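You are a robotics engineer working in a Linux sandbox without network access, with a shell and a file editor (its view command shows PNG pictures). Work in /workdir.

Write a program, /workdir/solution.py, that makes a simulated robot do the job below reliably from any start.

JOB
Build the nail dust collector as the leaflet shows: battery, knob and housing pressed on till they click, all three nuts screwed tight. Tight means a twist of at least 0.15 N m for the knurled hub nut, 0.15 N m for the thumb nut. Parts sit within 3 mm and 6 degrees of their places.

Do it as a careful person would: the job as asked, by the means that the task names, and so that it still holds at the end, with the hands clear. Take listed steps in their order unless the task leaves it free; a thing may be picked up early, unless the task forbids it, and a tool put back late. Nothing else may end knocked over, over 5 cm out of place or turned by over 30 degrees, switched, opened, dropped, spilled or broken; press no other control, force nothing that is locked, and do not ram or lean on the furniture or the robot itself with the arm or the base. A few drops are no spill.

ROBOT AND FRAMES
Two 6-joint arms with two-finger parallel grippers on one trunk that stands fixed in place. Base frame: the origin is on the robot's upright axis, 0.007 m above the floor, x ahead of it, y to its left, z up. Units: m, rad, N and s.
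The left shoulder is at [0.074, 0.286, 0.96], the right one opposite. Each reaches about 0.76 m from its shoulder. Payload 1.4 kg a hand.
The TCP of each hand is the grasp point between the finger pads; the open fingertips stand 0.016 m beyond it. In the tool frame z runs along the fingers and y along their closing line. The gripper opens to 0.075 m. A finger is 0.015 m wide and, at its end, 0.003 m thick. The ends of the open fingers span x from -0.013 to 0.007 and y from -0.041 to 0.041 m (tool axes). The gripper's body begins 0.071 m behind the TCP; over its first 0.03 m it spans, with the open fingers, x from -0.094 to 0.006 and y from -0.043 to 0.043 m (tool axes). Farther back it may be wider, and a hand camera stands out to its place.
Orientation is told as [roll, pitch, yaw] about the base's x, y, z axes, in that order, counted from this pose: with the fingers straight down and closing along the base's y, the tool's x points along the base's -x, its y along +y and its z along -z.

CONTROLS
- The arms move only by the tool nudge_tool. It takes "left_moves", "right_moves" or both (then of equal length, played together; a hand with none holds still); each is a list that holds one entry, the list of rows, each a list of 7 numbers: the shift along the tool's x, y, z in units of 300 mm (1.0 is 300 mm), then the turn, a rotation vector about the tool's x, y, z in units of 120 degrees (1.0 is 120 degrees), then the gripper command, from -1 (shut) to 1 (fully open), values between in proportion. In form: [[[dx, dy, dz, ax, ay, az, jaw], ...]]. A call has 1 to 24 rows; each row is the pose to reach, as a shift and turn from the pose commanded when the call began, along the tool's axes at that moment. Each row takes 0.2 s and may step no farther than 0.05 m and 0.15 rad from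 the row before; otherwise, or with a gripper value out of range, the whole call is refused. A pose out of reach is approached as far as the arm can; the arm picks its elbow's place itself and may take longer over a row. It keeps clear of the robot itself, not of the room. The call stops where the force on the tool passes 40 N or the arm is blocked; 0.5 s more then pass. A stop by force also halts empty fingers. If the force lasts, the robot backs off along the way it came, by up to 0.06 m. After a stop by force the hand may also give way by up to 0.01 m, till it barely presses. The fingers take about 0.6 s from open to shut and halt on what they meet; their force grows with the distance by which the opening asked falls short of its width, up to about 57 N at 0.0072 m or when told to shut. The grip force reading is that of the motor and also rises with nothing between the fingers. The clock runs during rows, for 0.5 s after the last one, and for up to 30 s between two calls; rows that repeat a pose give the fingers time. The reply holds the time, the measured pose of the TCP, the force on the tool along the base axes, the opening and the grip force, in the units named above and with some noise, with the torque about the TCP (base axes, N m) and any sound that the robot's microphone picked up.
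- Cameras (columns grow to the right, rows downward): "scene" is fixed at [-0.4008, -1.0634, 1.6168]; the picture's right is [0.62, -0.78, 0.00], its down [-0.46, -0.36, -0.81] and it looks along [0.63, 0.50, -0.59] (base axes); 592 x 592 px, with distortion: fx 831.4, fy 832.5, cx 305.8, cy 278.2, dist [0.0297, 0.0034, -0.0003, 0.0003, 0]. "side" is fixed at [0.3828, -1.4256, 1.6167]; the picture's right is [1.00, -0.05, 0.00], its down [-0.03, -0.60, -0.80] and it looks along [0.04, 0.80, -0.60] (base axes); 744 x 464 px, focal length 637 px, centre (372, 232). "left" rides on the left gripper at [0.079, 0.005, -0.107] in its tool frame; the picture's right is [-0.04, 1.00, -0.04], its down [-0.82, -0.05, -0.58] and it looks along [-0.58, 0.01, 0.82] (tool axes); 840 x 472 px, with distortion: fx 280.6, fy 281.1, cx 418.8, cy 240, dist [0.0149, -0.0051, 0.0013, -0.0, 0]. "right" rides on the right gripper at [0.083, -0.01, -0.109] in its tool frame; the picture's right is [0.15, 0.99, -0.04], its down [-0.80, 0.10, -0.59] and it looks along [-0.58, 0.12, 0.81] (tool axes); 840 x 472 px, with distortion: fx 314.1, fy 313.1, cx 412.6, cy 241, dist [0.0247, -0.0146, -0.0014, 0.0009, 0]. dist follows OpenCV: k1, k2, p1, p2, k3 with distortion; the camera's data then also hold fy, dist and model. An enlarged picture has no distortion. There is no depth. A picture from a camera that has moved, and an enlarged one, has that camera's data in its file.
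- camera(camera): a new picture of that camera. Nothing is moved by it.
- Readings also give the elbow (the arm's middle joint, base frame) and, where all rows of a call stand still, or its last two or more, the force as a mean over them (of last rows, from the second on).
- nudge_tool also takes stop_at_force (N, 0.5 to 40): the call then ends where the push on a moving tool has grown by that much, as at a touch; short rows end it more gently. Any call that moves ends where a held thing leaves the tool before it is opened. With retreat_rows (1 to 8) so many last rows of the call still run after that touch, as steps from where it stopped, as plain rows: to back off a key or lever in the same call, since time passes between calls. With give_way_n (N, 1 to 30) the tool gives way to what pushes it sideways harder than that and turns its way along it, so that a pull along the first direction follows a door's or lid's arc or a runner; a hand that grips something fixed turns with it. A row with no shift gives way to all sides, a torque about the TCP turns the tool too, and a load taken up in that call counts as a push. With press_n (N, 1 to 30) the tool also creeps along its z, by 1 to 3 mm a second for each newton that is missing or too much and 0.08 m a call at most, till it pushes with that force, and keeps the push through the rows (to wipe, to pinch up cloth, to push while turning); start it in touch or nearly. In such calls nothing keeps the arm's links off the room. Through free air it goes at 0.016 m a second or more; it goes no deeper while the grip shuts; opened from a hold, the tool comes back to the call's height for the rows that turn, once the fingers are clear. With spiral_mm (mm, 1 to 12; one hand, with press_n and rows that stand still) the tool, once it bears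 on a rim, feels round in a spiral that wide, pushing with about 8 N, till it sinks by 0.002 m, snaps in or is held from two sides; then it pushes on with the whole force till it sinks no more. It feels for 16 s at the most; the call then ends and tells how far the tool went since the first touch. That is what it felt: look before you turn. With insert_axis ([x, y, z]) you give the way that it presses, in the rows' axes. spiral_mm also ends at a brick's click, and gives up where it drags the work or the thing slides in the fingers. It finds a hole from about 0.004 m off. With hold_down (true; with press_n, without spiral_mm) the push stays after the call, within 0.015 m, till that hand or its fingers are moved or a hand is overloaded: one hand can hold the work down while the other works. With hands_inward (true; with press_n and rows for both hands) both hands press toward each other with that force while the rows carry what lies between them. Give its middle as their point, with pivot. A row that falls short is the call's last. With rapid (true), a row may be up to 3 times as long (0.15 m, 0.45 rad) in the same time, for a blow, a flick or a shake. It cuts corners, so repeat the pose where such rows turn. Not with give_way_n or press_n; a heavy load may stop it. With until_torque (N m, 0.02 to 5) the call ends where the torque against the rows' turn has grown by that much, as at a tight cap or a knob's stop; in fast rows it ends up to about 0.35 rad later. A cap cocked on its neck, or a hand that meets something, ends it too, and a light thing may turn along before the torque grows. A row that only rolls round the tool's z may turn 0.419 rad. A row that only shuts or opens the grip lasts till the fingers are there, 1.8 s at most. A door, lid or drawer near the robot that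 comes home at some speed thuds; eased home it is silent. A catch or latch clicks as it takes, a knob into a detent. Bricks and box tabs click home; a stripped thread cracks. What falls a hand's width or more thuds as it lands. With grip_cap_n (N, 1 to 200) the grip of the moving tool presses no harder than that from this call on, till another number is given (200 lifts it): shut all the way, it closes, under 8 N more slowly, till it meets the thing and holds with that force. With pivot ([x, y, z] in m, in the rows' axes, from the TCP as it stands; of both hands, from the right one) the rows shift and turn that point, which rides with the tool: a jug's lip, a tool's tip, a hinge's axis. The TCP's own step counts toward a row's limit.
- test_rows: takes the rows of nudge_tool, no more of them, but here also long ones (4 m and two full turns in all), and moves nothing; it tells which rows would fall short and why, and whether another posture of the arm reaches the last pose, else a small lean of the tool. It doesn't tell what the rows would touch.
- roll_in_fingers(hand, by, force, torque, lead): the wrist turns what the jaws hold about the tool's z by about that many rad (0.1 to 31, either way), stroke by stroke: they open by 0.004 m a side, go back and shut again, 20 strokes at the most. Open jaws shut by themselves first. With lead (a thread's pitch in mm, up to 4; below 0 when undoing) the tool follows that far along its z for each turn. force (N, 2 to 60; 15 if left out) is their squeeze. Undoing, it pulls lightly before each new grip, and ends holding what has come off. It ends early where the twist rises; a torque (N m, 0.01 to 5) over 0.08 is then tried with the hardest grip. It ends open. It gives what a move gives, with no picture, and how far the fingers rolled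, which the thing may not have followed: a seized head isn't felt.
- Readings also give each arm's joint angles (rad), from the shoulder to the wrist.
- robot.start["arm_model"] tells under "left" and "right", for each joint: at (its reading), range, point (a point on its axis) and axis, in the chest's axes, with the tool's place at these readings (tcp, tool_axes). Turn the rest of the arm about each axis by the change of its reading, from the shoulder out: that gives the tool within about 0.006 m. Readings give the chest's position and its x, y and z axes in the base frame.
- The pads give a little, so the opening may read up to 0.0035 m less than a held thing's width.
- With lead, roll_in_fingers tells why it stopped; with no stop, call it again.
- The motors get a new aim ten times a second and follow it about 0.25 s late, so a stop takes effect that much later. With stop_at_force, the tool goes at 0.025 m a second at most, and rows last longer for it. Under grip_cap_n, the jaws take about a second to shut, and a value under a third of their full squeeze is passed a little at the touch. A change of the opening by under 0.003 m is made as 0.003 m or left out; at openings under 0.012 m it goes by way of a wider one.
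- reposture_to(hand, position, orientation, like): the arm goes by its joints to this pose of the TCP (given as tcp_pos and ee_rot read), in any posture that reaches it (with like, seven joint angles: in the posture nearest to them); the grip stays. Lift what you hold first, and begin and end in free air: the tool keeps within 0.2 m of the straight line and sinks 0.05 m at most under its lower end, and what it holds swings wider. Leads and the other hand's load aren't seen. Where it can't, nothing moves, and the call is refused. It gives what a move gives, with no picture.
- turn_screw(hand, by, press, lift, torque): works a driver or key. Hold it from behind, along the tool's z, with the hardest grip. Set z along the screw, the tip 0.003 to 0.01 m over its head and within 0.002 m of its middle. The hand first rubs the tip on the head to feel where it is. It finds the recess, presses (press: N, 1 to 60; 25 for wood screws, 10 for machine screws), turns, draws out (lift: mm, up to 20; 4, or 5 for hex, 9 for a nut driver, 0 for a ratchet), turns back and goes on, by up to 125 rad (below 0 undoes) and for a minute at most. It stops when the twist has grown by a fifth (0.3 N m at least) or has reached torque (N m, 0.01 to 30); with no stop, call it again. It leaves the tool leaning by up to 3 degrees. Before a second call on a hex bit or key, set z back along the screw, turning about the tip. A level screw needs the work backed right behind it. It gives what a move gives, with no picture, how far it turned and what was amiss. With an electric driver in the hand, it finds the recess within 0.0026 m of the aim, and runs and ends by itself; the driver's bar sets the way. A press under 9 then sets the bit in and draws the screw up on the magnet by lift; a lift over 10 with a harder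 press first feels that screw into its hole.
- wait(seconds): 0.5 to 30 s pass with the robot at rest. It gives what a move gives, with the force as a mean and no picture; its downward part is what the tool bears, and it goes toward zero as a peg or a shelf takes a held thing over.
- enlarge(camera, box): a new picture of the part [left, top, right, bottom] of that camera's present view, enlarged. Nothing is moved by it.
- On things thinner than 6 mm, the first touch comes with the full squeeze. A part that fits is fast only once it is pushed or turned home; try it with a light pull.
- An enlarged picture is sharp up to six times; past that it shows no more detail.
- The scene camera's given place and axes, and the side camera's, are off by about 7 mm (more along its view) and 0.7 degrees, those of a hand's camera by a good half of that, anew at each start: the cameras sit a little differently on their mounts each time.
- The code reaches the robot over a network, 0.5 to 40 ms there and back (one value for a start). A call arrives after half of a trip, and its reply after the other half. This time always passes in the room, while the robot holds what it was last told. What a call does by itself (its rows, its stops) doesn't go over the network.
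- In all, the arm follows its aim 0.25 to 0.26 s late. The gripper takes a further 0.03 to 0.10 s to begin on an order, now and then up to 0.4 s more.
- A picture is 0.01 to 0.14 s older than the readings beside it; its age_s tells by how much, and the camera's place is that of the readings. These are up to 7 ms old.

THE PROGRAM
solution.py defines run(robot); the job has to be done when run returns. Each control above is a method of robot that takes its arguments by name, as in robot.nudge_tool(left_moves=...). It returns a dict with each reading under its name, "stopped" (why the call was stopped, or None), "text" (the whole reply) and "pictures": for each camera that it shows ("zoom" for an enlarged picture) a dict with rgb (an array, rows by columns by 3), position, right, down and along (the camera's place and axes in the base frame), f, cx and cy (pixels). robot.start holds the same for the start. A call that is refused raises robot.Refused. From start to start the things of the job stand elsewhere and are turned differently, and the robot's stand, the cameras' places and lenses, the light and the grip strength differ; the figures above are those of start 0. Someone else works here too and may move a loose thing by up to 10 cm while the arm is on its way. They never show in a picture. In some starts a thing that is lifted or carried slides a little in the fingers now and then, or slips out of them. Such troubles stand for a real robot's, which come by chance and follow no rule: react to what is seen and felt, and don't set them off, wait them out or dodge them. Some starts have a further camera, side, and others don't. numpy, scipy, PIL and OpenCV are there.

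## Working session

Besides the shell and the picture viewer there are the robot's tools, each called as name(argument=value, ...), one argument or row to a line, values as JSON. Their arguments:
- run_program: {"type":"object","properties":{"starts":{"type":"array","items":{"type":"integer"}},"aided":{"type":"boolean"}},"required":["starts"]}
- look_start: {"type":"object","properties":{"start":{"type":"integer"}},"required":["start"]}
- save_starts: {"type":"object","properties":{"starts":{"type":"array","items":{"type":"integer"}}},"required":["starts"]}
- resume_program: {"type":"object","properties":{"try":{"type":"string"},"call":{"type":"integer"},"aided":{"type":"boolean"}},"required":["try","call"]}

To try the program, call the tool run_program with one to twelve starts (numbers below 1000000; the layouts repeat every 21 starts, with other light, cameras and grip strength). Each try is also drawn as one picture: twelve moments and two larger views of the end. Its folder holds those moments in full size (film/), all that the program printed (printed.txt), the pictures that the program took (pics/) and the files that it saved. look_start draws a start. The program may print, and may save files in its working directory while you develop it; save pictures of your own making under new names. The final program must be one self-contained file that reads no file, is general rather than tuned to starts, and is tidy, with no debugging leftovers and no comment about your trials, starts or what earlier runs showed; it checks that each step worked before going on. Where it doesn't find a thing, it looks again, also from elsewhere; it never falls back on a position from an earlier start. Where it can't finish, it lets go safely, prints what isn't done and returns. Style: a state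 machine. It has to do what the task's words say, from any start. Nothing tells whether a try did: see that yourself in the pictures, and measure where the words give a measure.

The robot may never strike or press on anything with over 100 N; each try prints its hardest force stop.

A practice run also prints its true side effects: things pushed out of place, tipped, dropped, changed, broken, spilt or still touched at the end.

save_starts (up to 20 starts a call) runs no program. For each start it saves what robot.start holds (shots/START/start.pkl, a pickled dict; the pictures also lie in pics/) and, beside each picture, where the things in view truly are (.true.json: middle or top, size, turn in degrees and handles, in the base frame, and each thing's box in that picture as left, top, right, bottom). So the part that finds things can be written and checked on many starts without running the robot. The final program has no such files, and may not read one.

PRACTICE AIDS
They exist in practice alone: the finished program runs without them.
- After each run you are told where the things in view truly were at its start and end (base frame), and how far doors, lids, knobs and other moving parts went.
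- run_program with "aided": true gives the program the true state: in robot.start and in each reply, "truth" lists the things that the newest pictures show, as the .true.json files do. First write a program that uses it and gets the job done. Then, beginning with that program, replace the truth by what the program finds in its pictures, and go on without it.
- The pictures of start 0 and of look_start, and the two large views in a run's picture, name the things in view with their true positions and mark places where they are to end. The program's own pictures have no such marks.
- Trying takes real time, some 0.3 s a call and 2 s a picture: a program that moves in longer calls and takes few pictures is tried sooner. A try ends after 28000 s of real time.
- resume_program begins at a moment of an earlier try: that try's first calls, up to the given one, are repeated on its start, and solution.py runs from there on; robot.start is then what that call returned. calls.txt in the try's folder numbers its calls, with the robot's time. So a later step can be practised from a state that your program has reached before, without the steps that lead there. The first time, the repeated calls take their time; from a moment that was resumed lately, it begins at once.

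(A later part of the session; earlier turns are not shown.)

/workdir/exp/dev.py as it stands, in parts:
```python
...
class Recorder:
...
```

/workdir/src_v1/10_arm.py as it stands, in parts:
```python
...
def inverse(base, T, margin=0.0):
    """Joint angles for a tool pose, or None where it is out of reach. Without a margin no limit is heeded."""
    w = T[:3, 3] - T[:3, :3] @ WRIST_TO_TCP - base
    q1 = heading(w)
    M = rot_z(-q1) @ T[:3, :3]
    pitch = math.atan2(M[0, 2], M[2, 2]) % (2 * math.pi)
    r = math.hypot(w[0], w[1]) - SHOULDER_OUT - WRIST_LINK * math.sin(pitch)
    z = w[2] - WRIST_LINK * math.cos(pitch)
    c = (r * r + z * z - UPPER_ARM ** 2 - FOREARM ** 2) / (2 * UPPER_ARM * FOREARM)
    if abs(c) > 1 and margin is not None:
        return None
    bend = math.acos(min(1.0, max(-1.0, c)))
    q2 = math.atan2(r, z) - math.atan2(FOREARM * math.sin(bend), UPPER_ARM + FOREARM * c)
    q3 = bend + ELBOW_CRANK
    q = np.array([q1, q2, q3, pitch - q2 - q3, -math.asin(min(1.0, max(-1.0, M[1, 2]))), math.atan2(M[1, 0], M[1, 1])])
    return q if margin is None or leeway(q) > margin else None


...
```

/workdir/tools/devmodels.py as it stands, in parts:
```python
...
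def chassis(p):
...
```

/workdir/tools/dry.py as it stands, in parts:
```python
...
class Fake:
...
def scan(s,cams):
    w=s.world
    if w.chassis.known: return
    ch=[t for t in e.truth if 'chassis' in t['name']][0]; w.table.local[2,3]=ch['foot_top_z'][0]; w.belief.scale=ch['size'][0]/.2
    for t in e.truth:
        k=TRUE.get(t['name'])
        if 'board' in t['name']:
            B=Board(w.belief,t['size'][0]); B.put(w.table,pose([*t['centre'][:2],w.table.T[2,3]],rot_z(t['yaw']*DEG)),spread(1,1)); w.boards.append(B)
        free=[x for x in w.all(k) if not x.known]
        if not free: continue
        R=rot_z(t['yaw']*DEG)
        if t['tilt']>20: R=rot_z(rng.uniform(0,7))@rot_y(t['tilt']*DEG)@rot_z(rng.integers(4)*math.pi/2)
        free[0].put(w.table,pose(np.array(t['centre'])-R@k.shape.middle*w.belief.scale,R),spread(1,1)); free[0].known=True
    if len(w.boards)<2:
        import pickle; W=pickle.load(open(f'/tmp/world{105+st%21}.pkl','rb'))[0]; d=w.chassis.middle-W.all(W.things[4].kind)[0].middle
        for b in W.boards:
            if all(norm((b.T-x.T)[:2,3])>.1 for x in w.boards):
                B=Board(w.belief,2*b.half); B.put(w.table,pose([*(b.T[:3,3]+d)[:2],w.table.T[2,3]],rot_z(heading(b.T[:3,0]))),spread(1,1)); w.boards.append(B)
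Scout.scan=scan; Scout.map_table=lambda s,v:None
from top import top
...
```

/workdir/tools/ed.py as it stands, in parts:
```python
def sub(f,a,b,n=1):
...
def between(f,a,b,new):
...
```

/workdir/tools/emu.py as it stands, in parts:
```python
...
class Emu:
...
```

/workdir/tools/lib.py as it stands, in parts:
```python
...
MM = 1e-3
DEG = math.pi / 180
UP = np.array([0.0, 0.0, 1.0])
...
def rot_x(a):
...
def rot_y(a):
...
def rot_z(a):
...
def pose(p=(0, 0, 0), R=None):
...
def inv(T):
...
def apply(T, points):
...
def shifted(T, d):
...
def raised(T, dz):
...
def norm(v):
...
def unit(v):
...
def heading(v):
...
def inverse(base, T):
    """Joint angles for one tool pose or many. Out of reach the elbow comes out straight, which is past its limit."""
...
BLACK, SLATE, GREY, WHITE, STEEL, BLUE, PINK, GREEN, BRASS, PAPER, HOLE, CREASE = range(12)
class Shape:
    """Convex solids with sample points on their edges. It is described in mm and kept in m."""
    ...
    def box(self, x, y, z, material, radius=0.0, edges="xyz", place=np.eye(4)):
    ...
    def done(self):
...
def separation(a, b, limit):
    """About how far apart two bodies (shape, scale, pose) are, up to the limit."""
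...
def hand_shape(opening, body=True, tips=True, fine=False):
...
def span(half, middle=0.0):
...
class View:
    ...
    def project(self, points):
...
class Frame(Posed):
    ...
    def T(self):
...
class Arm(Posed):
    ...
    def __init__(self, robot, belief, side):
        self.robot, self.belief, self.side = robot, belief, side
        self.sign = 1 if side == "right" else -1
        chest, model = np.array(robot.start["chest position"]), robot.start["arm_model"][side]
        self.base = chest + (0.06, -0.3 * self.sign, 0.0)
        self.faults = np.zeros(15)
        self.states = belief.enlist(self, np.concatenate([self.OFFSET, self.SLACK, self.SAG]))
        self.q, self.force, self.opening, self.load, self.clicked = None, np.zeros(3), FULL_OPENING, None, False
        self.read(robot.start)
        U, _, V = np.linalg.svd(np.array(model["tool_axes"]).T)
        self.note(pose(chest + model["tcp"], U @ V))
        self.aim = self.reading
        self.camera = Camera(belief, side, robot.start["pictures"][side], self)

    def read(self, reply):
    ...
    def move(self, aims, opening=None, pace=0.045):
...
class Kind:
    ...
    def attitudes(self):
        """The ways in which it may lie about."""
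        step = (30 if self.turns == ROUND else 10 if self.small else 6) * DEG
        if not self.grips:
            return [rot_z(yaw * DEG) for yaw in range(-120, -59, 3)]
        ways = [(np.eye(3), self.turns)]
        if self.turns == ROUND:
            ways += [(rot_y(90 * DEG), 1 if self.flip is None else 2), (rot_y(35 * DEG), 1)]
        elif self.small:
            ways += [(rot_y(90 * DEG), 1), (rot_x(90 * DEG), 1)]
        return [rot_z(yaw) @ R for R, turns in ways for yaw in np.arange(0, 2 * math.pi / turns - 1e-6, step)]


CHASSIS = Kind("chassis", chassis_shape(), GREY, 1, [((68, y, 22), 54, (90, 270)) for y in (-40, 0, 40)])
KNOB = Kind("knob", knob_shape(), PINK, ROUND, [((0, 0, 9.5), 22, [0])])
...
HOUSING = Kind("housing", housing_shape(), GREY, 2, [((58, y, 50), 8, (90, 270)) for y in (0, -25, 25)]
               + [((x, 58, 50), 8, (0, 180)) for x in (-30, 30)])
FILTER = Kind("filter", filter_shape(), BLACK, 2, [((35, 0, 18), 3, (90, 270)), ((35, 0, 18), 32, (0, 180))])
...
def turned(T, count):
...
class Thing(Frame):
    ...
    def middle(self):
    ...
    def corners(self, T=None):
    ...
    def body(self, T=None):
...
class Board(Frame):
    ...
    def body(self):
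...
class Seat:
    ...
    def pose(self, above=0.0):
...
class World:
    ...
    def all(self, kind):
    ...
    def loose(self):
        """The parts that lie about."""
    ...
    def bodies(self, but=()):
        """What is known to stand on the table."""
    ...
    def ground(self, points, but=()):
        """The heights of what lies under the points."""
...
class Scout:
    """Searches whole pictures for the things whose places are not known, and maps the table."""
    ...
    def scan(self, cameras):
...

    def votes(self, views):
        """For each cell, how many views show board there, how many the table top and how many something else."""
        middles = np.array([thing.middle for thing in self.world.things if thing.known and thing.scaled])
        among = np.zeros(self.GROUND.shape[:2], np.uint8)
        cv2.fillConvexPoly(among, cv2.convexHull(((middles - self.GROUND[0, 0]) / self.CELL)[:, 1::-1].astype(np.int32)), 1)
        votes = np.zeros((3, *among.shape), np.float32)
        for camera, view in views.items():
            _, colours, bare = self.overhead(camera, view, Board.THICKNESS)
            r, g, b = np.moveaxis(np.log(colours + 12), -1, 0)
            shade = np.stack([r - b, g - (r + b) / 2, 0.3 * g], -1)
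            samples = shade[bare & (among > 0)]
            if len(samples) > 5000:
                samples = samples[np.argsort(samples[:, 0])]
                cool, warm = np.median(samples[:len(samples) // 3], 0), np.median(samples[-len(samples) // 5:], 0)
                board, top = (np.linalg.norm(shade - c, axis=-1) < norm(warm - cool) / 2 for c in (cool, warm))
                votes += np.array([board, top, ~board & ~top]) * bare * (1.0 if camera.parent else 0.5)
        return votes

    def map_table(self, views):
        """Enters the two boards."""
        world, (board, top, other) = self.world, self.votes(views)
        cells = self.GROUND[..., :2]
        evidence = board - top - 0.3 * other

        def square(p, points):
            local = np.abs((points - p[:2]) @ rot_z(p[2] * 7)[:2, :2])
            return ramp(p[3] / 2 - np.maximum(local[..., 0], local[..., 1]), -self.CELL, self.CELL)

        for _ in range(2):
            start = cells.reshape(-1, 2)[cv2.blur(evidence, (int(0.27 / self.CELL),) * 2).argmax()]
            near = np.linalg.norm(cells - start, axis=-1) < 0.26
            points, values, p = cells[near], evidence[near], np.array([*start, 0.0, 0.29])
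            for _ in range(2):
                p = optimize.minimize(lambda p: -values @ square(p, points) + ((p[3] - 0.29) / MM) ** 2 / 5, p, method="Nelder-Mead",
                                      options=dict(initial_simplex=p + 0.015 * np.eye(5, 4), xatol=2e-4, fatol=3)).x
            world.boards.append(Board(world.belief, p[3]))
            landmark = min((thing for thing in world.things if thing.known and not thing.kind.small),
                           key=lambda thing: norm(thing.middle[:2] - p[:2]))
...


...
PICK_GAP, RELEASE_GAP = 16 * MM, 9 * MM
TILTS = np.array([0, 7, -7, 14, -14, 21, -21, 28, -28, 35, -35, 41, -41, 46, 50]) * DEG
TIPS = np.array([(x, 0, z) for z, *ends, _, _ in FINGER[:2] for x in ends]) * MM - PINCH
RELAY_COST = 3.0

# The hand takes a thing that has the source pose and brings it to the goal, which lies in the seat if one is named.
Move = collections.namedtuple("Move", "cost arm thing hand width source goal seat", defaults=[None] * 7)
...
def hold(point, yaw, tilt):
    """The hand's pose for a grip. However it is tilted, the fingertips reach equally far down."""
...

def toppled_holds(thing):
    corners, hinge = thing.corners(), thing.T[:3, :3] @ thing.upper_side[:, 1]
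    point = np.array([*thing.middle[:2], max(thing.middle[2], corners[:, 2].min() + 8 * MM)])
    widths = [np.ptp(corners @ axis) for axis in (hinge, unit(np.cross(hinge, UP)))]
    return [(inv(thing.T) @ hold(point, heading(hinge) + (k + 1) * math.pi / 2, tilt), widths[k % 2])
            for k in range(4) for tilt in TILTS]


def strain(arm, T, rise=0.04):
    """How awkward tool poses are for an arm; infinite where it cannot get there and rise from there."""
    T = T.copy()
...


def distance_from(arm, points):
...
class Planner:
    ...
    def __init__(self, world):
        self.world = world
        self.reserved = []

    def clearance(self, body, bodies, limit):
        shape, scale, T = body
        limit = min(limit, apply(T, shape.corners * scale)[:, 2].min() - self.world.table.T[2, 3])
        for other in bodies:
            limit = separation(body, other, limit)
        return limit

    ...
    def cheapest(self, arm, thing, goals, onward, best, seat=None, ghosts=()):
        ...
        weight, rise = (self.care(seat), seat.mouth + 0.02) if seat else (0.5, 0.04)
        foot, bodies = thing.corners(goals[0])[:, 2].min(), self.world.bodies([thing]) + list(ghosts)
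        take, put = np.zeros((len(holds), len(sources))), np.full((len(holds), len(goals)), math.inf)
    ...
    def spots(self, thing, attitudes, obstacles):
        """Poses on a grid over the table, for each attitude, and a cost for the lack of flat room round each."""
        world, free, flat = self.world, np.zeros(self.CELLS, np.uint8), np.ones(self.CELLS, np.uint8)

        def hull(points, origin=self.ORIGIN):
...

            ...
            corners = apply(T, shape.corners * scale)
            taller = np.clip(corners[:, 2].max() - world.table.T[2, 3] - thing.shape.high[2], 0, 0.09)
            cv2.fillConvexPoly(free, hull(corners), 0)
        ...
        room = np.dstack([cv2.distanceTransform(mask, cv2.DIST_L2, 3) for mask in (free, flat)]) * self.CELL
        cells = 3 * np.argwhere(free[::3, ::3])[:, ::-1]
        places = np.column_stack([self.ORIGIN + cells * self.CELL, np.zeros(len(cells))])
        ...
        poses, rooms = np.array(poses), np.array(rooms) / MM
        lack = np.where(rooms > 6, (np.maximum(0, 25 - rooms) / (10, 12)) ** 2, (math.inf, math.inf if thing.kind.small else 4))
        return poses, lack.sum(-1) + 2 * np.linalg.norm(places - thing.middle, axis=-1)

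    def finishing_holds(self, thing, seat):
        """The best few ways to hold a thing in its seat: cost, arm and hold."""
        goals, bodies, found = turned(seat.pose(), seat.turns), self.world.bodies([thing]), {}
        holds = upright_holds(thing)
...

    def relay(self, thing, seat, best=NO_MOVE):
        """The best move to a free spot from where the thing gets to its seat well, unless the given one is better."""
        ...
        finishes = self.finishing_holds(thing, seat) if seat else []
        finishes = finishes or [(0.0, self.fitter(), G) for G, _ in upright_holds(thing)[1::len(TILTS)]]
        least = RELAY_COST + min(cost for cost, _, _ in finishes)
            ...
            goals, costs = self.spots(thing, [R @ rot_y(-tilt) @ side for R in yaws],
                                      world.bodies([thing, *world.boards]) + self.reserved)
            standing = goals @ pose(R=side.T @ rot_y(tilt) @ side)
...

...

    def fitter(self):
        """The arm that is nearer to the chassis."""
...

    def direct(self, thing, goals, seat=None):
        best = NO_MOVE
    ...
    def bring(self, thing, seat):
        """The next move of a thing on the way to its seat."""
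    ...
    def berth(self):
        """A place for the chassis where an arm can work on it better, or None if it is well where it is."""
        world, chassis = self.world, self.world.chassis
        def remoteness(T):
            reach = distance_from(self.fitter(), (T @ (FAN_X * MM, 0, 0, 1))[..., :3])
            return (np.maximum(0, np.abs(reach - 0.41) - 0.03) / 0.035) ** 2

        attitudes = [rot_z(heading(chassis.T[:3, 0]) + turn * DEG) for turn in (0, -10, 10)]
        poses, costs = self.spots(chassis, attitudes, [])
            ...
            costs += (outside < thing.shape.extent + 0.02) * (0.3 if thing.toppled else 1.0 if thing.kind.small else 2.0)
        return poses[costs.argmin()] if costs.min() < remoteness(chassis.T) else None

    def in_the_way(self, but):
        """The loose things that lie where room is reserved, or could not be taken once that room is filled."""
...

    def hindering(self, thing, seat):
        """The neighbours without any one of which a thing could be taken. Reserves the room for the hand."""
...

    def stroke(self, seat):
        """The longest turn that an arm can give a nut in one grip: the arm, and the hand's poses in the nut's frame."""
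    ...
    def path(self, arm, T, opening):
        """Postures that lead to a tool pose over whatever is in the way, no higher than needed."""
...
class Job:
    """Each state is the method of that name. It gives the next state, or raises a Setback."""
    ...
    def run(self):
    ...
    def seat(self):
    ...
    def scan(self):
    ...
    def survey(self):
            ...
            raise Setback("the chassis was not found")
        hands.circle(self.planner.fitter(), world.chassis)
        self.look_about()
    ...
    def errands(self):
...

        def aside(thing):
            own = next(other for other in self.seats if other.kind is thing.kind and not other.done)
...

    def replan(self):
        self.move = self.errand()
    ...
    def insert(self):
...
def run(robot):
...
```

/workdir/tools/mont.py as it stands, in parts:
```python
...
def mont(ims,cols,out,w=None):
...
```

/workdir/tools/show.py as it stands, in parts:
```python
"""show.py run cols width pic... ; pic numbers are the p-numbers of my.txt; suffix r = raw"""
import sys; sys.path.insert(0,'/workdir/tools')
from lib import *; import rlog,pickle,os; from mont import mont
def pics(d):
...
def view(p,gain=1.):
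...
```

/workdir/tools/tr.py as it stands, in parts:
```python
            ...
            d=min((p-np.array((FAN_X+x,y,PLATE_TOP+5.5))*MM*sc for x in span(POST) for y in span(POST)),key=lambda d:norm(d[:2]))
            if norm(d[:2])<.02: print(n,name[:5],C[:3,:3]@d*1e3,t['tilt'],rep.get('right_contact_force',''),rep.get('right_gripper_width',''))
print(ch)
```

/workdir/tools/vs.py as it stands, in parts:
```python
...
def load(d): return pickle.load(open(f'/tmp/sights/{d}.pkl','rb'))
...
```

View /tmp/m.png

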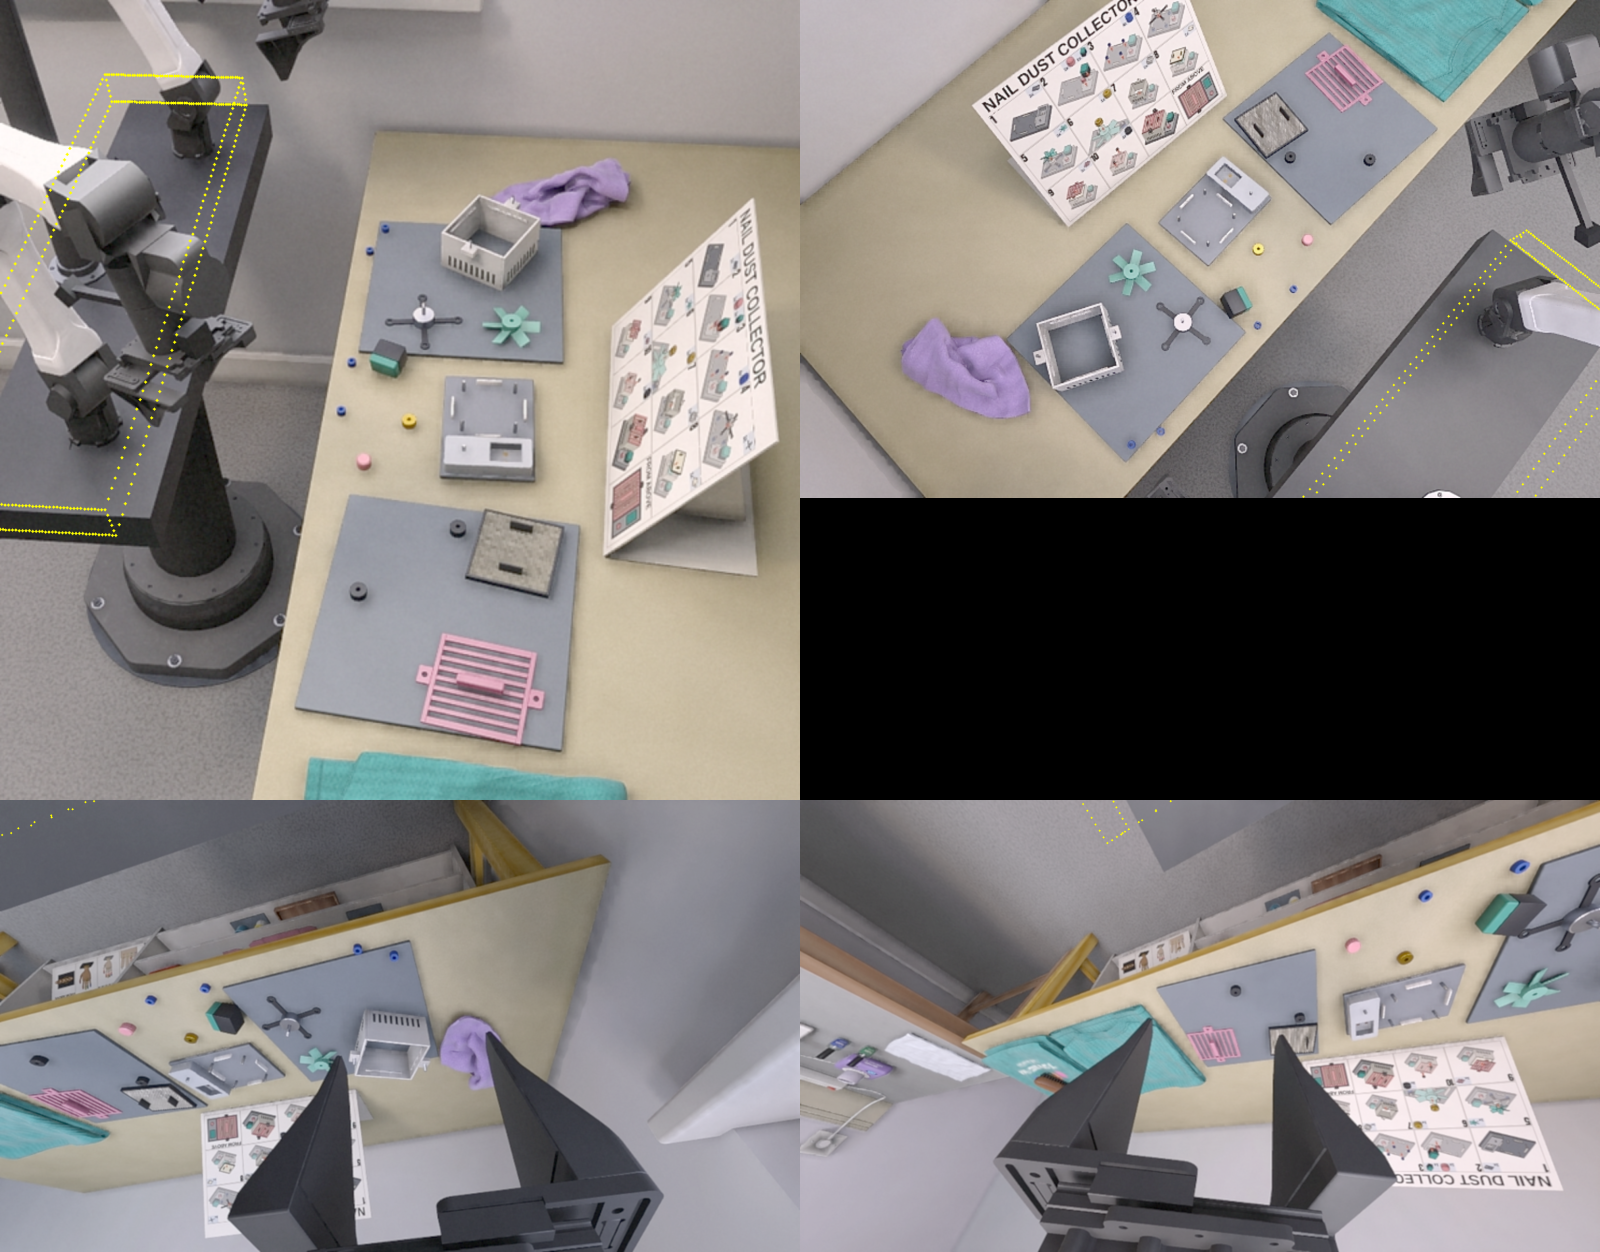

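```bash
cd /workdir && export OMP_NUM_THREADS=1; cat > /tmp/r.py <<'E'
import sys; sys.path.insert(0,'/workdir/tools')
from lib import *; import pickle,rlog
from show import pics,view
C=pickle.load(open('/tmp/cams.pkl','rb')); base=C.pop(); C=dict(C); P=pics('020_start133'); V={k:view(P[k]) for k in (33,34,35)}
O=[(34,-1,1,155,517),(34,-1,0,155,547),(34,1,1,268,104),(34,1,0,272,135),(35,-1,1,693,231),(33,-1,1,365,70)]
def res(p):
    return np.concatenate([V[k].project(apply(inv(C[P[k]['cam']]),np.array([p[0],s*p[1],base[2]+p[2+t]])))*800/V[k].size[0]-(u,v) for k,s,t,u,v in O])
r=optimize.least_squares(res,[.15,.42,-.12,-.067]); print(r.x,r.fun.round(1))
x,y,z0,z1=r.x
s=Shape(20); s.box((-200,x*1e3),span(y*1e3),(z0*1e3,z1*1e3),BLACK); s.done()
for d in ('020_start129','020_start144'):
    L=rlog.load(d); cz=L[0][2]['chest position'][2]
    for i,(n,kw,rep) in enumerate(L):
        if 'time' in rep:
            ro,pi,ya=rep['right_ee_rot']; T=pose(rep['right_tcp_pos'],rot_z(ya)@rot_y(pi)@rot_x(ro)@rot_y(math.pi)); c=separation((hand_shape(round(rep['right_gripper_width']*1e3)),1.,T),(s,1.,pose((0,0,cz))),.2)
            hit=any('out of reach' in k for k in rep)
            if hit or c<.025: print(d,i,hit,round(c*1e3,1),T[:3,3].round(3),inverse(np.array([.06,-.3,cz]),T).round(2))
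E
python /tmp/r.py; cat src/20_shape.py | sed -n '/def separation/,$p;/def distance/,/^$/p'
```

```text
[ 0.15940436  0.43241892 -0.16692206 -0.1059723 ] [-5.5  1.1  4.9 -0.7 -1.9  0.1 -1.6 -0.8 -3.2 -0.4 -0.1  0.9]
020_start129 94 True 35.4 [ 0.22  -0.382  0.867] [-0.43 -0.33  2.55  0.7  -0.02 -0.23]
020_start129 160 False 22.9 [ 0.213 -0.38   0.873] [ 0.2  -0.05  2.53  0.91  0.46 -1.1 ]
020_start129 162 False 13.2 [ 0.225 -0.381  0.82 ] [ 0.12  0.06  2.63  0.6   0.37 -1.26]
020_start129 165 False 13.2 [ 0.225 -0.381  0.82 ] [ 0.12  0.06  2.63  0.6   0.37 -1.26]
020_start129 166 False 13.1 [ 0.225 -0.381  0.82 ] [ 0.12  0.06  2.63  0.6   0.37 -1.26]
020_start129 167 False 13.1 [ 0.225 -0.381  0.82 ] [ 0.12  0.06  2.63  0.6   0.37 -1.26]
020_start129 230 False 22.6 [ 0.211 -0.377  0.882] [ 0.15 -0.2   2.54  0.96  0.37 -1.22]
020_start129 232 False 20.2 [ 0.208 -0.388  0.822] [-0.49 -0.25  2.69  0.47 -0.03 -0.29]
020_start129 235 False 19.0 [ 0.208 -0.387  0.822] [-0.49 -0.25  2.7   0.46 -0.03 -0.28]
020_start144 107 True -6.1 [ 0.2   -0.45   0.803] [-0.25  0.1   2.72  0.35  0.95  1.51]
020_start144 109 True -8.5 [ 0.199 -0.451  0.797] [-0.26  0.12  2.74  0.28  0.96  1.5 ]
020_start144 110 True -8.4 [ 0.199 -0.451  0.797] [-0.26  0.13  2.74  0.28  0.96  1.5 ]
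020_start144 111 False -8.4 [ 0.199 -0.451  0.797] [-0.26  0.13  2.74  0.28  0.96  1.5 ]
020_start144 112 False -8.4 [ 0.199 -0.451  0.797] [-0.26  0.13  2.74  0.28  0.96  1.5 ]
020_start144 113 False -8.2 [ 0.2   -0.451  0.794] [-0.26  0.14  2.74  0.27  0.96  1.5 ]
020_start144 114 False -7.8 [ 0.2   -0.452  0.792] [-0.26  0.16  2.74  0.24  0.96  1.5 ]
020_start144 115 False -8.0 [ 0.2   -0.452  0.792] [-0.26  0.16  2.74  0.24  0.96  1.49]
020_start144 116 True -8.0 [ 0.2   -0.452  0.792] [-0.26  0.16  2.74  0.24  0.96  1.49]
020_start144 117 True -7.9 [ 0.2   -0.452  0.792] [-0.26  0.16  2.74  0.24  0.96  1.5 ]
020_start144 118 False -7.9 [ 0.2   -0.452  0.792] [-0.26  0.16  2.74  0.24  0.96  1.5 ]
020_start144 119 True -7.9 [ 0.2   -0.452  0.792] [-0.26  0.16  2.74  0.24  0.96  1.5 ]
020_start144 120 False -7.9 [ 0.2   -0.452  0.792] [-0.26  0.16  2.74  0.24  0.96  1.5 ]
020_start144 121 True -7.9 [ 0.2   -0.452  0.792] [-0.26  0.16  2.74  0.24  0.96  1.5 ]
020_start144 122 False -7.6 [ 0.2   -0.452  0.79 ] [-0.26  0.16  2.74  0.23  0.96  1.49]
020_start144 123 False -7.6 [ 0.2   -0.452  0.79 ] [-0.26  0.16  2.74  0.23  0.96  1.49]
020_start144 124 True -7.6 [ 0.2   -0.452  0.79 ] [-0.26  0.16  2.74  0.23  0.96  1.49]
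020_start144 125 True -7.6 [ 0.2   -0.452  0.79 ] [-0.26  0.16  2.74  0.23  0.96  1.49]
020_start144 126 True -7.6 [ 0.2   -0.452  0.79 ] [-0.26  0.16  2.74  0.23  0.96  1.49]
020_start144 127 False -7.6 [ 0.2   -0.452  0.79 ] [-0.26  0.16  2.74  0.23  0.96  1.49]
020_start144 128 True -7.6 [ 0.2   -0.452  0.79 ] [-0.26  0.16  2.74  0.23  0.96  1.49]
020_start144 129 True -7.6 [ 0.2   -0.452  0.79 ] [-0.26  0.16  2.74  0.23  0.96  1.49]
020_start144 130 False -7.6 [ 0.2   -0.452  0.79 ] [-0.26  0.16  2.74  0.23  0.96  1.49]
020_start144 131 False 18.9 [ 0.21  -0.45   0.877] [-0.25 -0.15  2.54  0.77  0.94  1.44]
    def distance(self, points):
        """How far at least the points are from the shape; below zero inside it."""
        beyond = points @ self.normals.T - self.offsets
        return np.maximum.reduceat(beyond, self.first, axis=1).min(1)

def separation(a, b, limit):
    """About how far apart two bodies (shape, scale, pose) are, up to the limit."""
    for (shape, scale, T), (other, other_scale, other_T) in ((a, b), (b, a)):
        relative = inv(T) @ other_T
        if norm(apply(relative, other.middle * other_scale) - shape.middle * scale) > (
                shape.extent * scale + other.extent * other_scale + limit):
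            break
        points = apply(relative, other.probes * other_scale) / scale
        points = points[np.all((points > shape.low - abs(limit)) & (points < shape.high + abs(limit)), 1)]
        if len(points):
            limit = min(limit, shape.distance(points).min() * scale)
    return limit
```

```bash
cd /workdir && export OMP_NUM_THREADS=1; cat > /tmp/e.py <<'E'
import sys; sys.path.insert(0,'tools'); from ed import *
f='src/57_scout.py'
sub(f,'''    def votes(self, views):
        """For each cell, how many views show board there, how many the table top and how many something else."""
        middles = np.array([thing.middle for thing in self.world.things if thing.known and thing.scaled])
        among = np.zeros(self.GROUND.shape[:2], np.uint8)
        cv2.fillConvexPoly(among, cv2.convexHull(((middles - self.GROUND[0, 0]) / self.CELL)[:, 1::-1].astype(np.int32)), 1)
''','''    def votes(self, views, among):
        """For each cell, how many views show board there, how many the table top and how many something else."""
''')
sub(f,'''        """Enters the two boards."""
        world, (board, top, other) = self.world, self.votes(views)
        cells = self.GROUND[..., :2]
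''','''        """Enters the two boards, which lie among the parts."""
        world, cells = self.world, self.GROUND[..., :2]
        middles = np.array([thing.middle[:2] for thing in world.things if thing.known and thing.scaled])
        among = np.zeros(cells.shape[:2], np.uint8)
        cv2.fillConvexPoly(among, cv2.convexHull(((middles - cells[0, 0]) / self.CELL)[:, ::-1].astype(np.int32)), 1)
        board, top, other = self.votes(views, among)
''')
sub(f,'''            start = cells.reshape(-1, 2)[cv2.blur(evidence, (int(0.27 / self.CELL),) * 2).argmax()]
''','''            trusted = np.where(among, evidence, np.minimum(evidence, 0))
            start = cells[among > 0][cv2.blur(trusted, (int(0.27 / self.CELL),) * 2)[among > 0].argmax()]
''')
f='src/50_kit.py'
sub(f,'''[(rot_y(90 * DEG), 1), (rot_x(90 * DEG), 1)]''','''[(rot_y(90 * DEG) @ rot_z(k * math.pi / 8), 1) for k in range(8)]''')
f='src/60_plan.py'
between(f,'def toppled_holds','def strain','''def toppled_holds(thing):
    lying = pose(thing.shape.middle * thing.scale, thing.upper_side @ rot_y(math.pi / 2))
    length, width, height = np.ptp(thing.corners(inv(lying)), axis=0)
    return [(lying @ hold(UP * max(0.0, 8 * MM - height / 2), k * math.pi / 2, tilt), length if k % 2 else width)
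            for k in range(4) for tilt in TILTS]


''')
sub(f,'''RELAY_COST = 3.0
''','''RELAY_COST = 3.0
TRUNK_FRONT = 0.16
''')
sub(f,'''        shape, scale, T = body
        limit = min(limit, apply(T, shape.corners * scale)[:, 2].min() - self.world.table.T[2, 3])
''','''        """How far a body is from the table, the robot's trunk and the other bodies, up to the limit."""
        shape, scale, T = body
        x, _, z = apply(T, shape.corners * scale).T
        limit = min(limit, z.min() - self.world.table.T[2, 3], np.maximum(x - TRUNK_FRONT, z - self.world.right.base[2]).min())
''')
sub(f,'''        lack = np.where(rooms > 6, (np.maximum(0, 25 - rooms) / (10, 12)) ** 2, (math.inf, math.inf if thing.kind.small else 4))
''','''        astride = math.inf if thing.kind.small or thing.kind is CHASSIS else 4.0
        lack = np.where(rooms > 6, (np.maximum(0, 25 - rooms) / (10, 12)) ** 2, (math.inf, astride))
''')
between(f,'    def fitter','    def direct','''    def nearest_arm(self, thing):
        return min(self.world.arms, key=lambda arm: distance_from(arm, thing.middle))

''')
sub(f,'(0.0, self.fitter(), G)','(0.0, self.nearest_arm(world.chassis), G)')
sub(f,'distance_from(self.fitter(), ','distance_from(self.nearest_arm(chassis), ')
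between(f,'        attitudes = [rot_z(heading(chassis','        return poses[costs.argmin()]','''        def covers(point, radius):
            local = np.abs(np.einsum("nij,ni->nj", poses[:, :2, :2], point[:2] - poses[:, :2, 3]))
            return np.linalg.norm(np.maximum(0, local - chassis.shape.high[:2] * chassis.scale), axis=1) < radius

        attitudes = [rot_z(heading(chassis.T[:3, 0]) + turn * DEG) for turn in (0, -10, 10)]
        poses, costs = self.spots(chassis, attitudes, [])
        poses, costs = poses.reshape(-1, 4, 4), (0.4 * costs + remoteness(poses) + RELAY_COST + [[0], [0.2], [0.2]]).ravel()
        for thing in world.loose():
            costs += covers(thing.middle, thing.shape.extent + 0.02) * (0.3 if thing.toppled else 1.0 if thing.kind.small else 2.0)
            outward = (thing.middle - self.nearest_arm(thing).base) * (1, 1, 0)
            if norm(outward) > 0.63:
                costs += 8 * covers(thing.middle - 0.135 * unit(outward), 0.05)
''')
sub(f,'''        """A place for the chassis where an arm can work on it better, or None if it is well where it is."""''',
'''        """A better place for the chassis, if there is one. It leaves room for a hand that leans over to a far part."""''')
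between(f,'    def hindering','    def stroke','''    def hindrances(self, thing, errand):
        """Loose things that stand in the way of an errand with this one. As each is named, the errand's room is reserved."""
        reserved = self.reserved
        others = sorted(set(self.world.loose()) - {thing}, key=lambda other: norm(other.middle - thing.middle))
        for group in [[other] for other in others] + [[other for other in others if other.kind.small], others]:
            self.reserved, self.ignored = reserved, group
            move, self.ignored = errand(), []
            if move.arm and group:
                room = [(hand_shape(round((move.width + PICK_GAP) / MM)), 1.0, move.hand), thing.body(move.goal)]
                self.reserved = reserved + room
                yield min(group, key=lambda other: min(separation(other.body(), body, 0.3) for body in room))

''')
sub(f,'        self.reserved = []\n','        self.reserved, self.ignored = [], []\n')
sub(f,'self.world.bodies([thing]) + list(ghosts)','self.world.bodies([thing, *self.ignored]) + list(ghosts)')
sub(f,'turned(seat.pose(), seat.turns), self.world.bodies([thing]), {}','turned(seat.pose(), seat.turns), self.world.bodies([thing, *self.ignored]), {}')
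sub(f,'world.bodies([thing, *world.boards]) + self.reserved','world.bodies([thing, *world.boards, *self.ignored]) + self.reserved')
f='src/80_job.py'
sub(f,'self.planner.fitter()','self.planner.nearest_arm(world.chassis)')
between(f,'        def aside(thing):','    def replan','''        def bringing(thing):
            return lambda: planner.bring(thing, seat)

        def aside(thing):
            own = next((other for other in self.seats if other.kind is thing.kind and not other.done), None)
            return lambda: planner.relay(thing, own)

        def berthing():
            return planner.direct(world.chassis, self.berth[None])

        def clearing(thing, errand, depth):
            for other in planner.hindrances(thing, errand):
                yield from clearing(other, aside(other), depth - 1) if depth else [aside(other)]

        if held is world.chassis:
            yield berthing
        elif held:
            due = held.kind is seat.kind and self.berthed and self.fumbles < 2
            yield bringing(held) if due else aside(held)
        if held:
            yield lambda: self.picked
        if not self.berthed:
            planner.reserved = [world.chassis.body(self.berth)]
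            yield from [aside(thing) for thing in planner.in_the_way(CHASSIS)] or [berthing]
            self.berthed = True
        planner.reserved = reserved = [world.all(HOUSING)[0].body(raised(other.pose(), 0.015)) for other in self.seats
                                       if other.kind is HOUSING and not other.done]
        if seat.kind is HOUSING and self.moves[seat] < 4:
            yield from map(aside, planner.in_the_way(HOUSING))
        wanted = sorted((thing for thing in world.loose() if thing.kind is seat.kind),
                        key=lambda thing: norm(thing.middle - seat.pose()[:3, 3]))
        yield from map(bringing, wanted)
        for depth, thing in itertools.product((0, 1), wanted):
            planner.reserved = reserved
            yield from clearing(thing, bringing(thing), depth)

''')
f='tools/dry.py'
sub(f,"w.belief.scale=ch['size'][0]/.2\n","w.belief.scale=ch['size'][0]/.2\n    if st>20:\n        w.belief.scale=rng.uniform(.92,1.03); off=rng.normal(0,.005,3); w.table.local[2,3]+=off[2]\n        for t in e.truth: t['centre']=t['centre']+off\n")
sub(f,"Scout.scan=scan;","""def scan2(s,cams):
    w=s.world; new=not w.chassis.known; scan(s,cams)
    if new and st>20:
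        t=[w.chassis,*w.loose()][rng.integers(15)]; H=cv2.convexHull(np.vstack([apply(b.T,b.shape.corners) for b in w.boards])[:,:2].astype(np.float32))
        for _ in range(50):
            T=shifted(t.T,rot_z(rng.uniform(0,7))[:,0]*rng.uniform(.03,.1)); m=apply(T,t.shape.middle); g=w.ground(t.corners(T),w.things); T=raised(T,g.max()-t.corners(T)[:,2].min())
            if np.ptp(g)<.002 and cv2.pointPolygonTest(H,m[:2].tolist(),True)>0 and min(distance_from(a,m) for a in w.arms)<.62 and all(separation(t.body(T),b,.02)>.015 for b in w.bodies([t,*w.boards])): t.local=inv(w.table.T)@T; break
Scout.scan=scan2;""")
E
python /tmp/e.py; cat tools/ed.py; cat > dr <<'E'
cd /workdir; cat src/*.py > tools/lib.py; export OMP_NUM_THREADS=1; a=${1:-0}; b=${2:-20}; (python tools/dry.py $(seq $a 2 $b) > /tmp/a.txt 2>&1 &  python tools/dry.py $(seq $((a+1)) 2 $b) >/tmp/b.txt 2>&1; wait); cat /tmp/a.txt /tmp/b.txt | grep -v "is built" | uniq -c | cut -c6-170
E
time ./dr
```

```text
def sub(f,a,b,n=1):
    s=open(f).read(); assert a in s,(f,a); open(f,'w').write(s.replace(a,b) if n==0 else s.replace(a,b,n))
def between(f,a,b,new):
    s=open(f).read(); i=s.index(a); j=s.index(b,i) if b else len(s); open(f,'w').write(s[:i]+new+s[j:])
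 9 CHOOSE: no damper is in sight and in reach
 1 Not done: damper put in place; motor put in place; impeller put in place; hub nut screwed tight; housing put in place; grille used crosswise to press the housing 
 1 0 moves 7 sim 218 cpu 20 r 0.505->0.505 hits 0  battR dampL
 1 2 moves 18 sim 523 cpu 10 r 0.447->0.447 hits 0  battR housL grilR
 1 4 moves 18 sim 524 cpu 8 r 0.426->0.426 hits 0  battR dampL grilR
 1 6 moves 18 sim 529 cpu 9 r 0.503->0.503 hits 0  battR dampL grilR
 1 8 moves 17 sim 513 cpu 10 r 0.398->0.398 hits 0  battR grilR
 9 CHOOSE: no knob is in sight and in reach
 1 Not done: knob pressed on till it clicks; battery pressed on till it clicks; damper put in place; damper put in place; damper put in place; damper put in place; m
 1 10 moves 2 sim 84 cpu 73 r 0.540->0.439 hits 0  motoR chasR
 1 12 moves 19 sim 555 cpu 9 r 0.448->0.448 hits 0  battR dampL dampL grilR
 1 14 moves 21 sim 600 cpu 12 r 0.528->0.528 hits 18 (100, -3.4) battR dampL dampL housL grilR grilR
 1 16 moves 18 sim 525 cpu 8 r 0.436->0.436 hits 0  battR dampL grilR
 1 18 moves 19 sim 545 cpu 9 r 0.589->0.492 hits 1 (17, -0.1) knobR chasR battR grilR
 1 20 moves 19 sim 556 cpu 9 r 0.484->0.484 hits 0  battR dampL housL grilR
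 1 1 moves 24 sim 657 cpu 14 r 0.552->0.461 hits 1 (32, -0.1) motoR knobR chasR battR dampL dampL housL grilR grilR
 1 3 moves 20 sim 582 cpu 13 r 0.471->0.471 hits 15 (132, -0.8) battR housL dampL dampL grilR
 1 5 moves 17 sim 536 cpu 9 r 0.497->0.497 hits 0  battR grilR
 1 7 moves 20 sim 552 cpu 10 r 0.518->0.446 hits 16 (127, -1.0) battR nutR chasR dampL grilR
 1 9 moves 17 sim 505 cpu 8 r 0.526->0.526 hits 0  battR grilR
 1 11 moves 20 sim 592 cpu 11 r 0.556->0.459 hits 0  knobR chasR battR grilR grilR
 1 13 moves 18 sim 522 cpu 8 r 0.450->0.450 hits 0  battR housL grilR
 1 15 moves 17 sim 517 cpu 7 r 0.539->0.539 hits 0  battR grilR
 1 17 moves 21 sim 607 cpu 13 r 0.488->0.488 hits 0  battR battR dampL dampL dampL grilR
 1 19 moves 19 sim 546 cpu 9 r 0.457->0.457 hits 0  battR dampL grilR grilR
real	2m57.587s
user	4m36.360s
sys	0m1.819s
```

```bash
cd /workdir && python - <<'E'
import sys; sys.path.insert(0,'tools'); from mont import mont; import cv2
mont([cv2.imread(f'/tmp/dry/{n}.png') for n in ('start10','fail10','start14','fail0')],2,'/tmp/m.png',900)
E
grep -E "STATE (appr|carry)" /tmp/dry/14/my.txt | head -12;  grep -E "^\[(9[0-9]|10[0-9]) .*STATE" /tmp/dry/14/my.txt; cat /tmp/dbg.py
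```

```text
[6 p0 15s] STATE approach knob knob right cost 0.4 seat r 0.38 tilt 7 w 22
[12 p0 24s] STATE carry knob knob right cost 0.3 seat r 0.38 tilt 7 w 22
[26 p0 41s] STATE approach battery battery right cost 9.7 [ 430. -360.] r 0.36 tilt 35 w 35
[32 p0 50s] STATE carry battery battery right cost 6.6 [ 430. -360.] r 0.36 tilt 35 w 35
[42 p0 64s] STATE approach battery battery right cost 1.7 seat r 0.37 tilt 21 w 35
[48 p0 71s] STATE carry battery battery right cost 1.3 seat r 0.37 tilt 21 w 35
[64 p0 92s] STATE approach damper damper right cost 2.3 seat r 0.57 tilt 28 w 14
[70 p0 103s] STATE carry damper damper right cost 2.0 seat r 0.57 tilt 28 w 12
[79 p0 114s] STATE approach damper damper right cost 2.9 seat r 0.55 tilt 28 w 14
[85 p0 124s] STATE carry damper damper right cost 2.7 seat r 0.55 tilt 28 w 12
[94 p0 136s] STATE approach damper damper left cost 22.7 [443.3  46.7] r 0.39 tilt 14 w 14
[102 p0 152s] STATE carry damper damper left cost 6.9 [443.   46.2] r 0.39 tilt 14 w 12
[91 p0 133s] STATE release damper
[94 p0 136s] STATE check damper
[94 p0 136s] STATE choose damper scale 1.015 cpu 140 real 141
[94 p0 136s] STATE approach damper damper left cost 22.7 [443.3  46.7] r 0.39 tilt 14 w 14
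[98 p0 145s] STATE grasp damper
[102 p0 152s] STATE carry damper damper left cost 6.9 [443.   46.2] r 0.39 tilt 14 w 12
[103 p0 155s] STATE set_down damper
[108 p0 161s] STATE choose damper scale 1.015 cpu 142 real 142
[108 p0 161s] STATE approach damper damper right cost 0.5 seat r 0.52 tilt 14 w 14
import sys; sys.argv=['x']; exec(open('/workdir/tools/dry.py').read().split('for st in map')[0])
def rec(s):
    w=s.world; p=s.planner; t=w.all(KNOB)[0]; arm=w.right; f=w.all(FILTER)[0]
    print(len(p.reserved))
    for res in (p.reserved,p.reserved[:1],[]):
        g,c=p.spots(f,[rot_z(k*math.pi/12) for k in range(6)],w.bodies([f,*w.boards])+res); print(np.isfinite(c).sum(),g[np.isfinite(c)][::10,:2,3].T*100)
    os._exit(0)
Job.recover=rec
st=10; rng=np.random.default_rng(st); e=Emu(105+st%21); F=Fake(e); lib.JOB=J=Job(lib.Recorder(F)); F.T={a.side:a.reading for a in J.world.arms}; F.cmd=dict(F.T); J.run()
```

View /tmp/m.png

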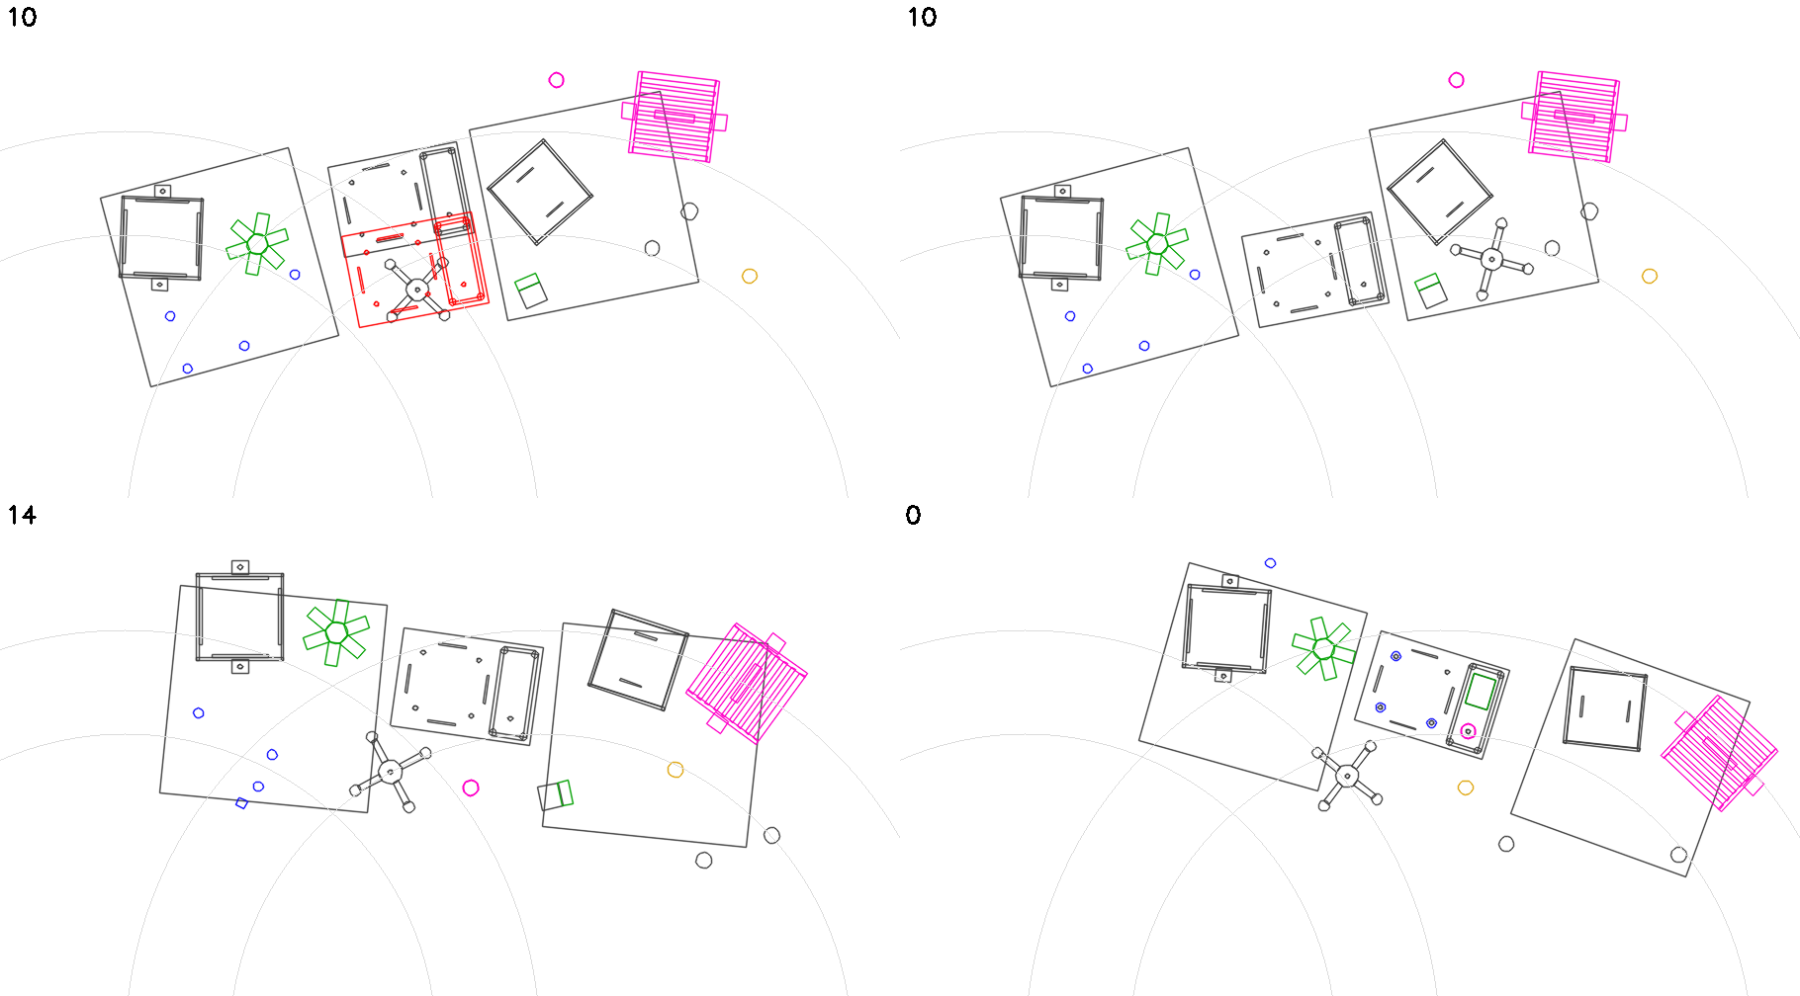

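```bash
cd /workdir && export OMP_NUM_THREADS=1; cat > /tmp/e.py <<'E'
import sys; sys.path.insert(0,'tools'); from ed import *
f='src/60_plan.py'
sub(f,'''        world, free, flat = self.world, np.zeros(self.CELLS, np.uint8), np.ones(self.CELLS, np.uint8)
''','''        world, free, (flat, roomy) = self.world, np.zeros(self.CELLS, np.uint8), np.ones((2, *self.CELLS), np.uint8)
''')
between(f,'            taller = np.clip(','        cells = 3 *','''            taller = corners[:, 2] - world.table.T[2, 3] - thing.shape.high[2]
            outline = hull(corners[taller <= max(0.025, taller.min() + MM)])
            for mask, margin in ((free, 0.015), (roomy, 0.02 + np.clip(taller.max(), 0, 0.09))):
                cv2.fillConvexPoly(mask, outline, 0)
                cv2.polylines(mask, [outline], True, 0, round(margin / self.CELL))
        room = np.dstack([cv2.distanceTransform(mask, cv2.DIST_L2, 3) for mask in (free, roomy, flat)]) * self.CELL
''')
sub(f,'''(np.maximum(0, 25 - rooms) / (10, 12)) ** 2, (math.inf, astride))''','''(np.maximum(0, 25 - rooms) / (14, 14, 12)) ** 2, (math.inf, 5.0, astride))''')
f='src/80_job.py'
sub(f,'''            own = next((other for other in self.seats if other.kind is thing.kind and not other.done), None)
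            return lambda: planner.relay(thing, own)
''','''            ready = [other for other in self.seats if not other.done and other.host not in world.loose()]
            return lambda: planner.relay(thing, next((other for other in ready if other.kind is thing.kind), None))
''')
E
python /tmp/e.py; cat src/*.py > tools/lib.py; cat > /tmp/dbg.py <<'E'
import sys; sys.argv=['x']; exec(open('/workdir/tools/dry.py').read().split('for st in map')[0])
def rec(s):
    w=s.world; p=s.planner; t=w.all(KNOB)[0]; arm=w.right; f=w.all(FILTER)[0]; p.reserved=p.reserved[:1]
    for o in p.hindrances(t,lambda:p.bring(t,s.seat)):
        print(o.name,p.relay(o,None).cost)
        for o2 in p.hindrances(o,lambda:p.relay(o,None)): print('  ',o2.name,p.relay(o2,None).cost)
    os._exit(0)
Job.recover=rec
st=10; rng=np.random.default_rng(st); e=Emu(105+st%21); F=Fake(e); lib.JOB=J=Job(lib.Recorder(F)); F.T={a.side:a.reading for a in J.world.arms}; F.cmd=dict(F.T); J.run()
E
python -u /tmp/dbg.py
```

```text
CHOOSE: no knob is in sight and in reach
filter inf
   motor inf
   impeller inf
filter inf
   impeller inf/workdir/tools/lib.py:1592: RuntimeWarning: overflow encountered in divide
  poses, rooms = np.array(poses), np.array(rooms) / MM
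```

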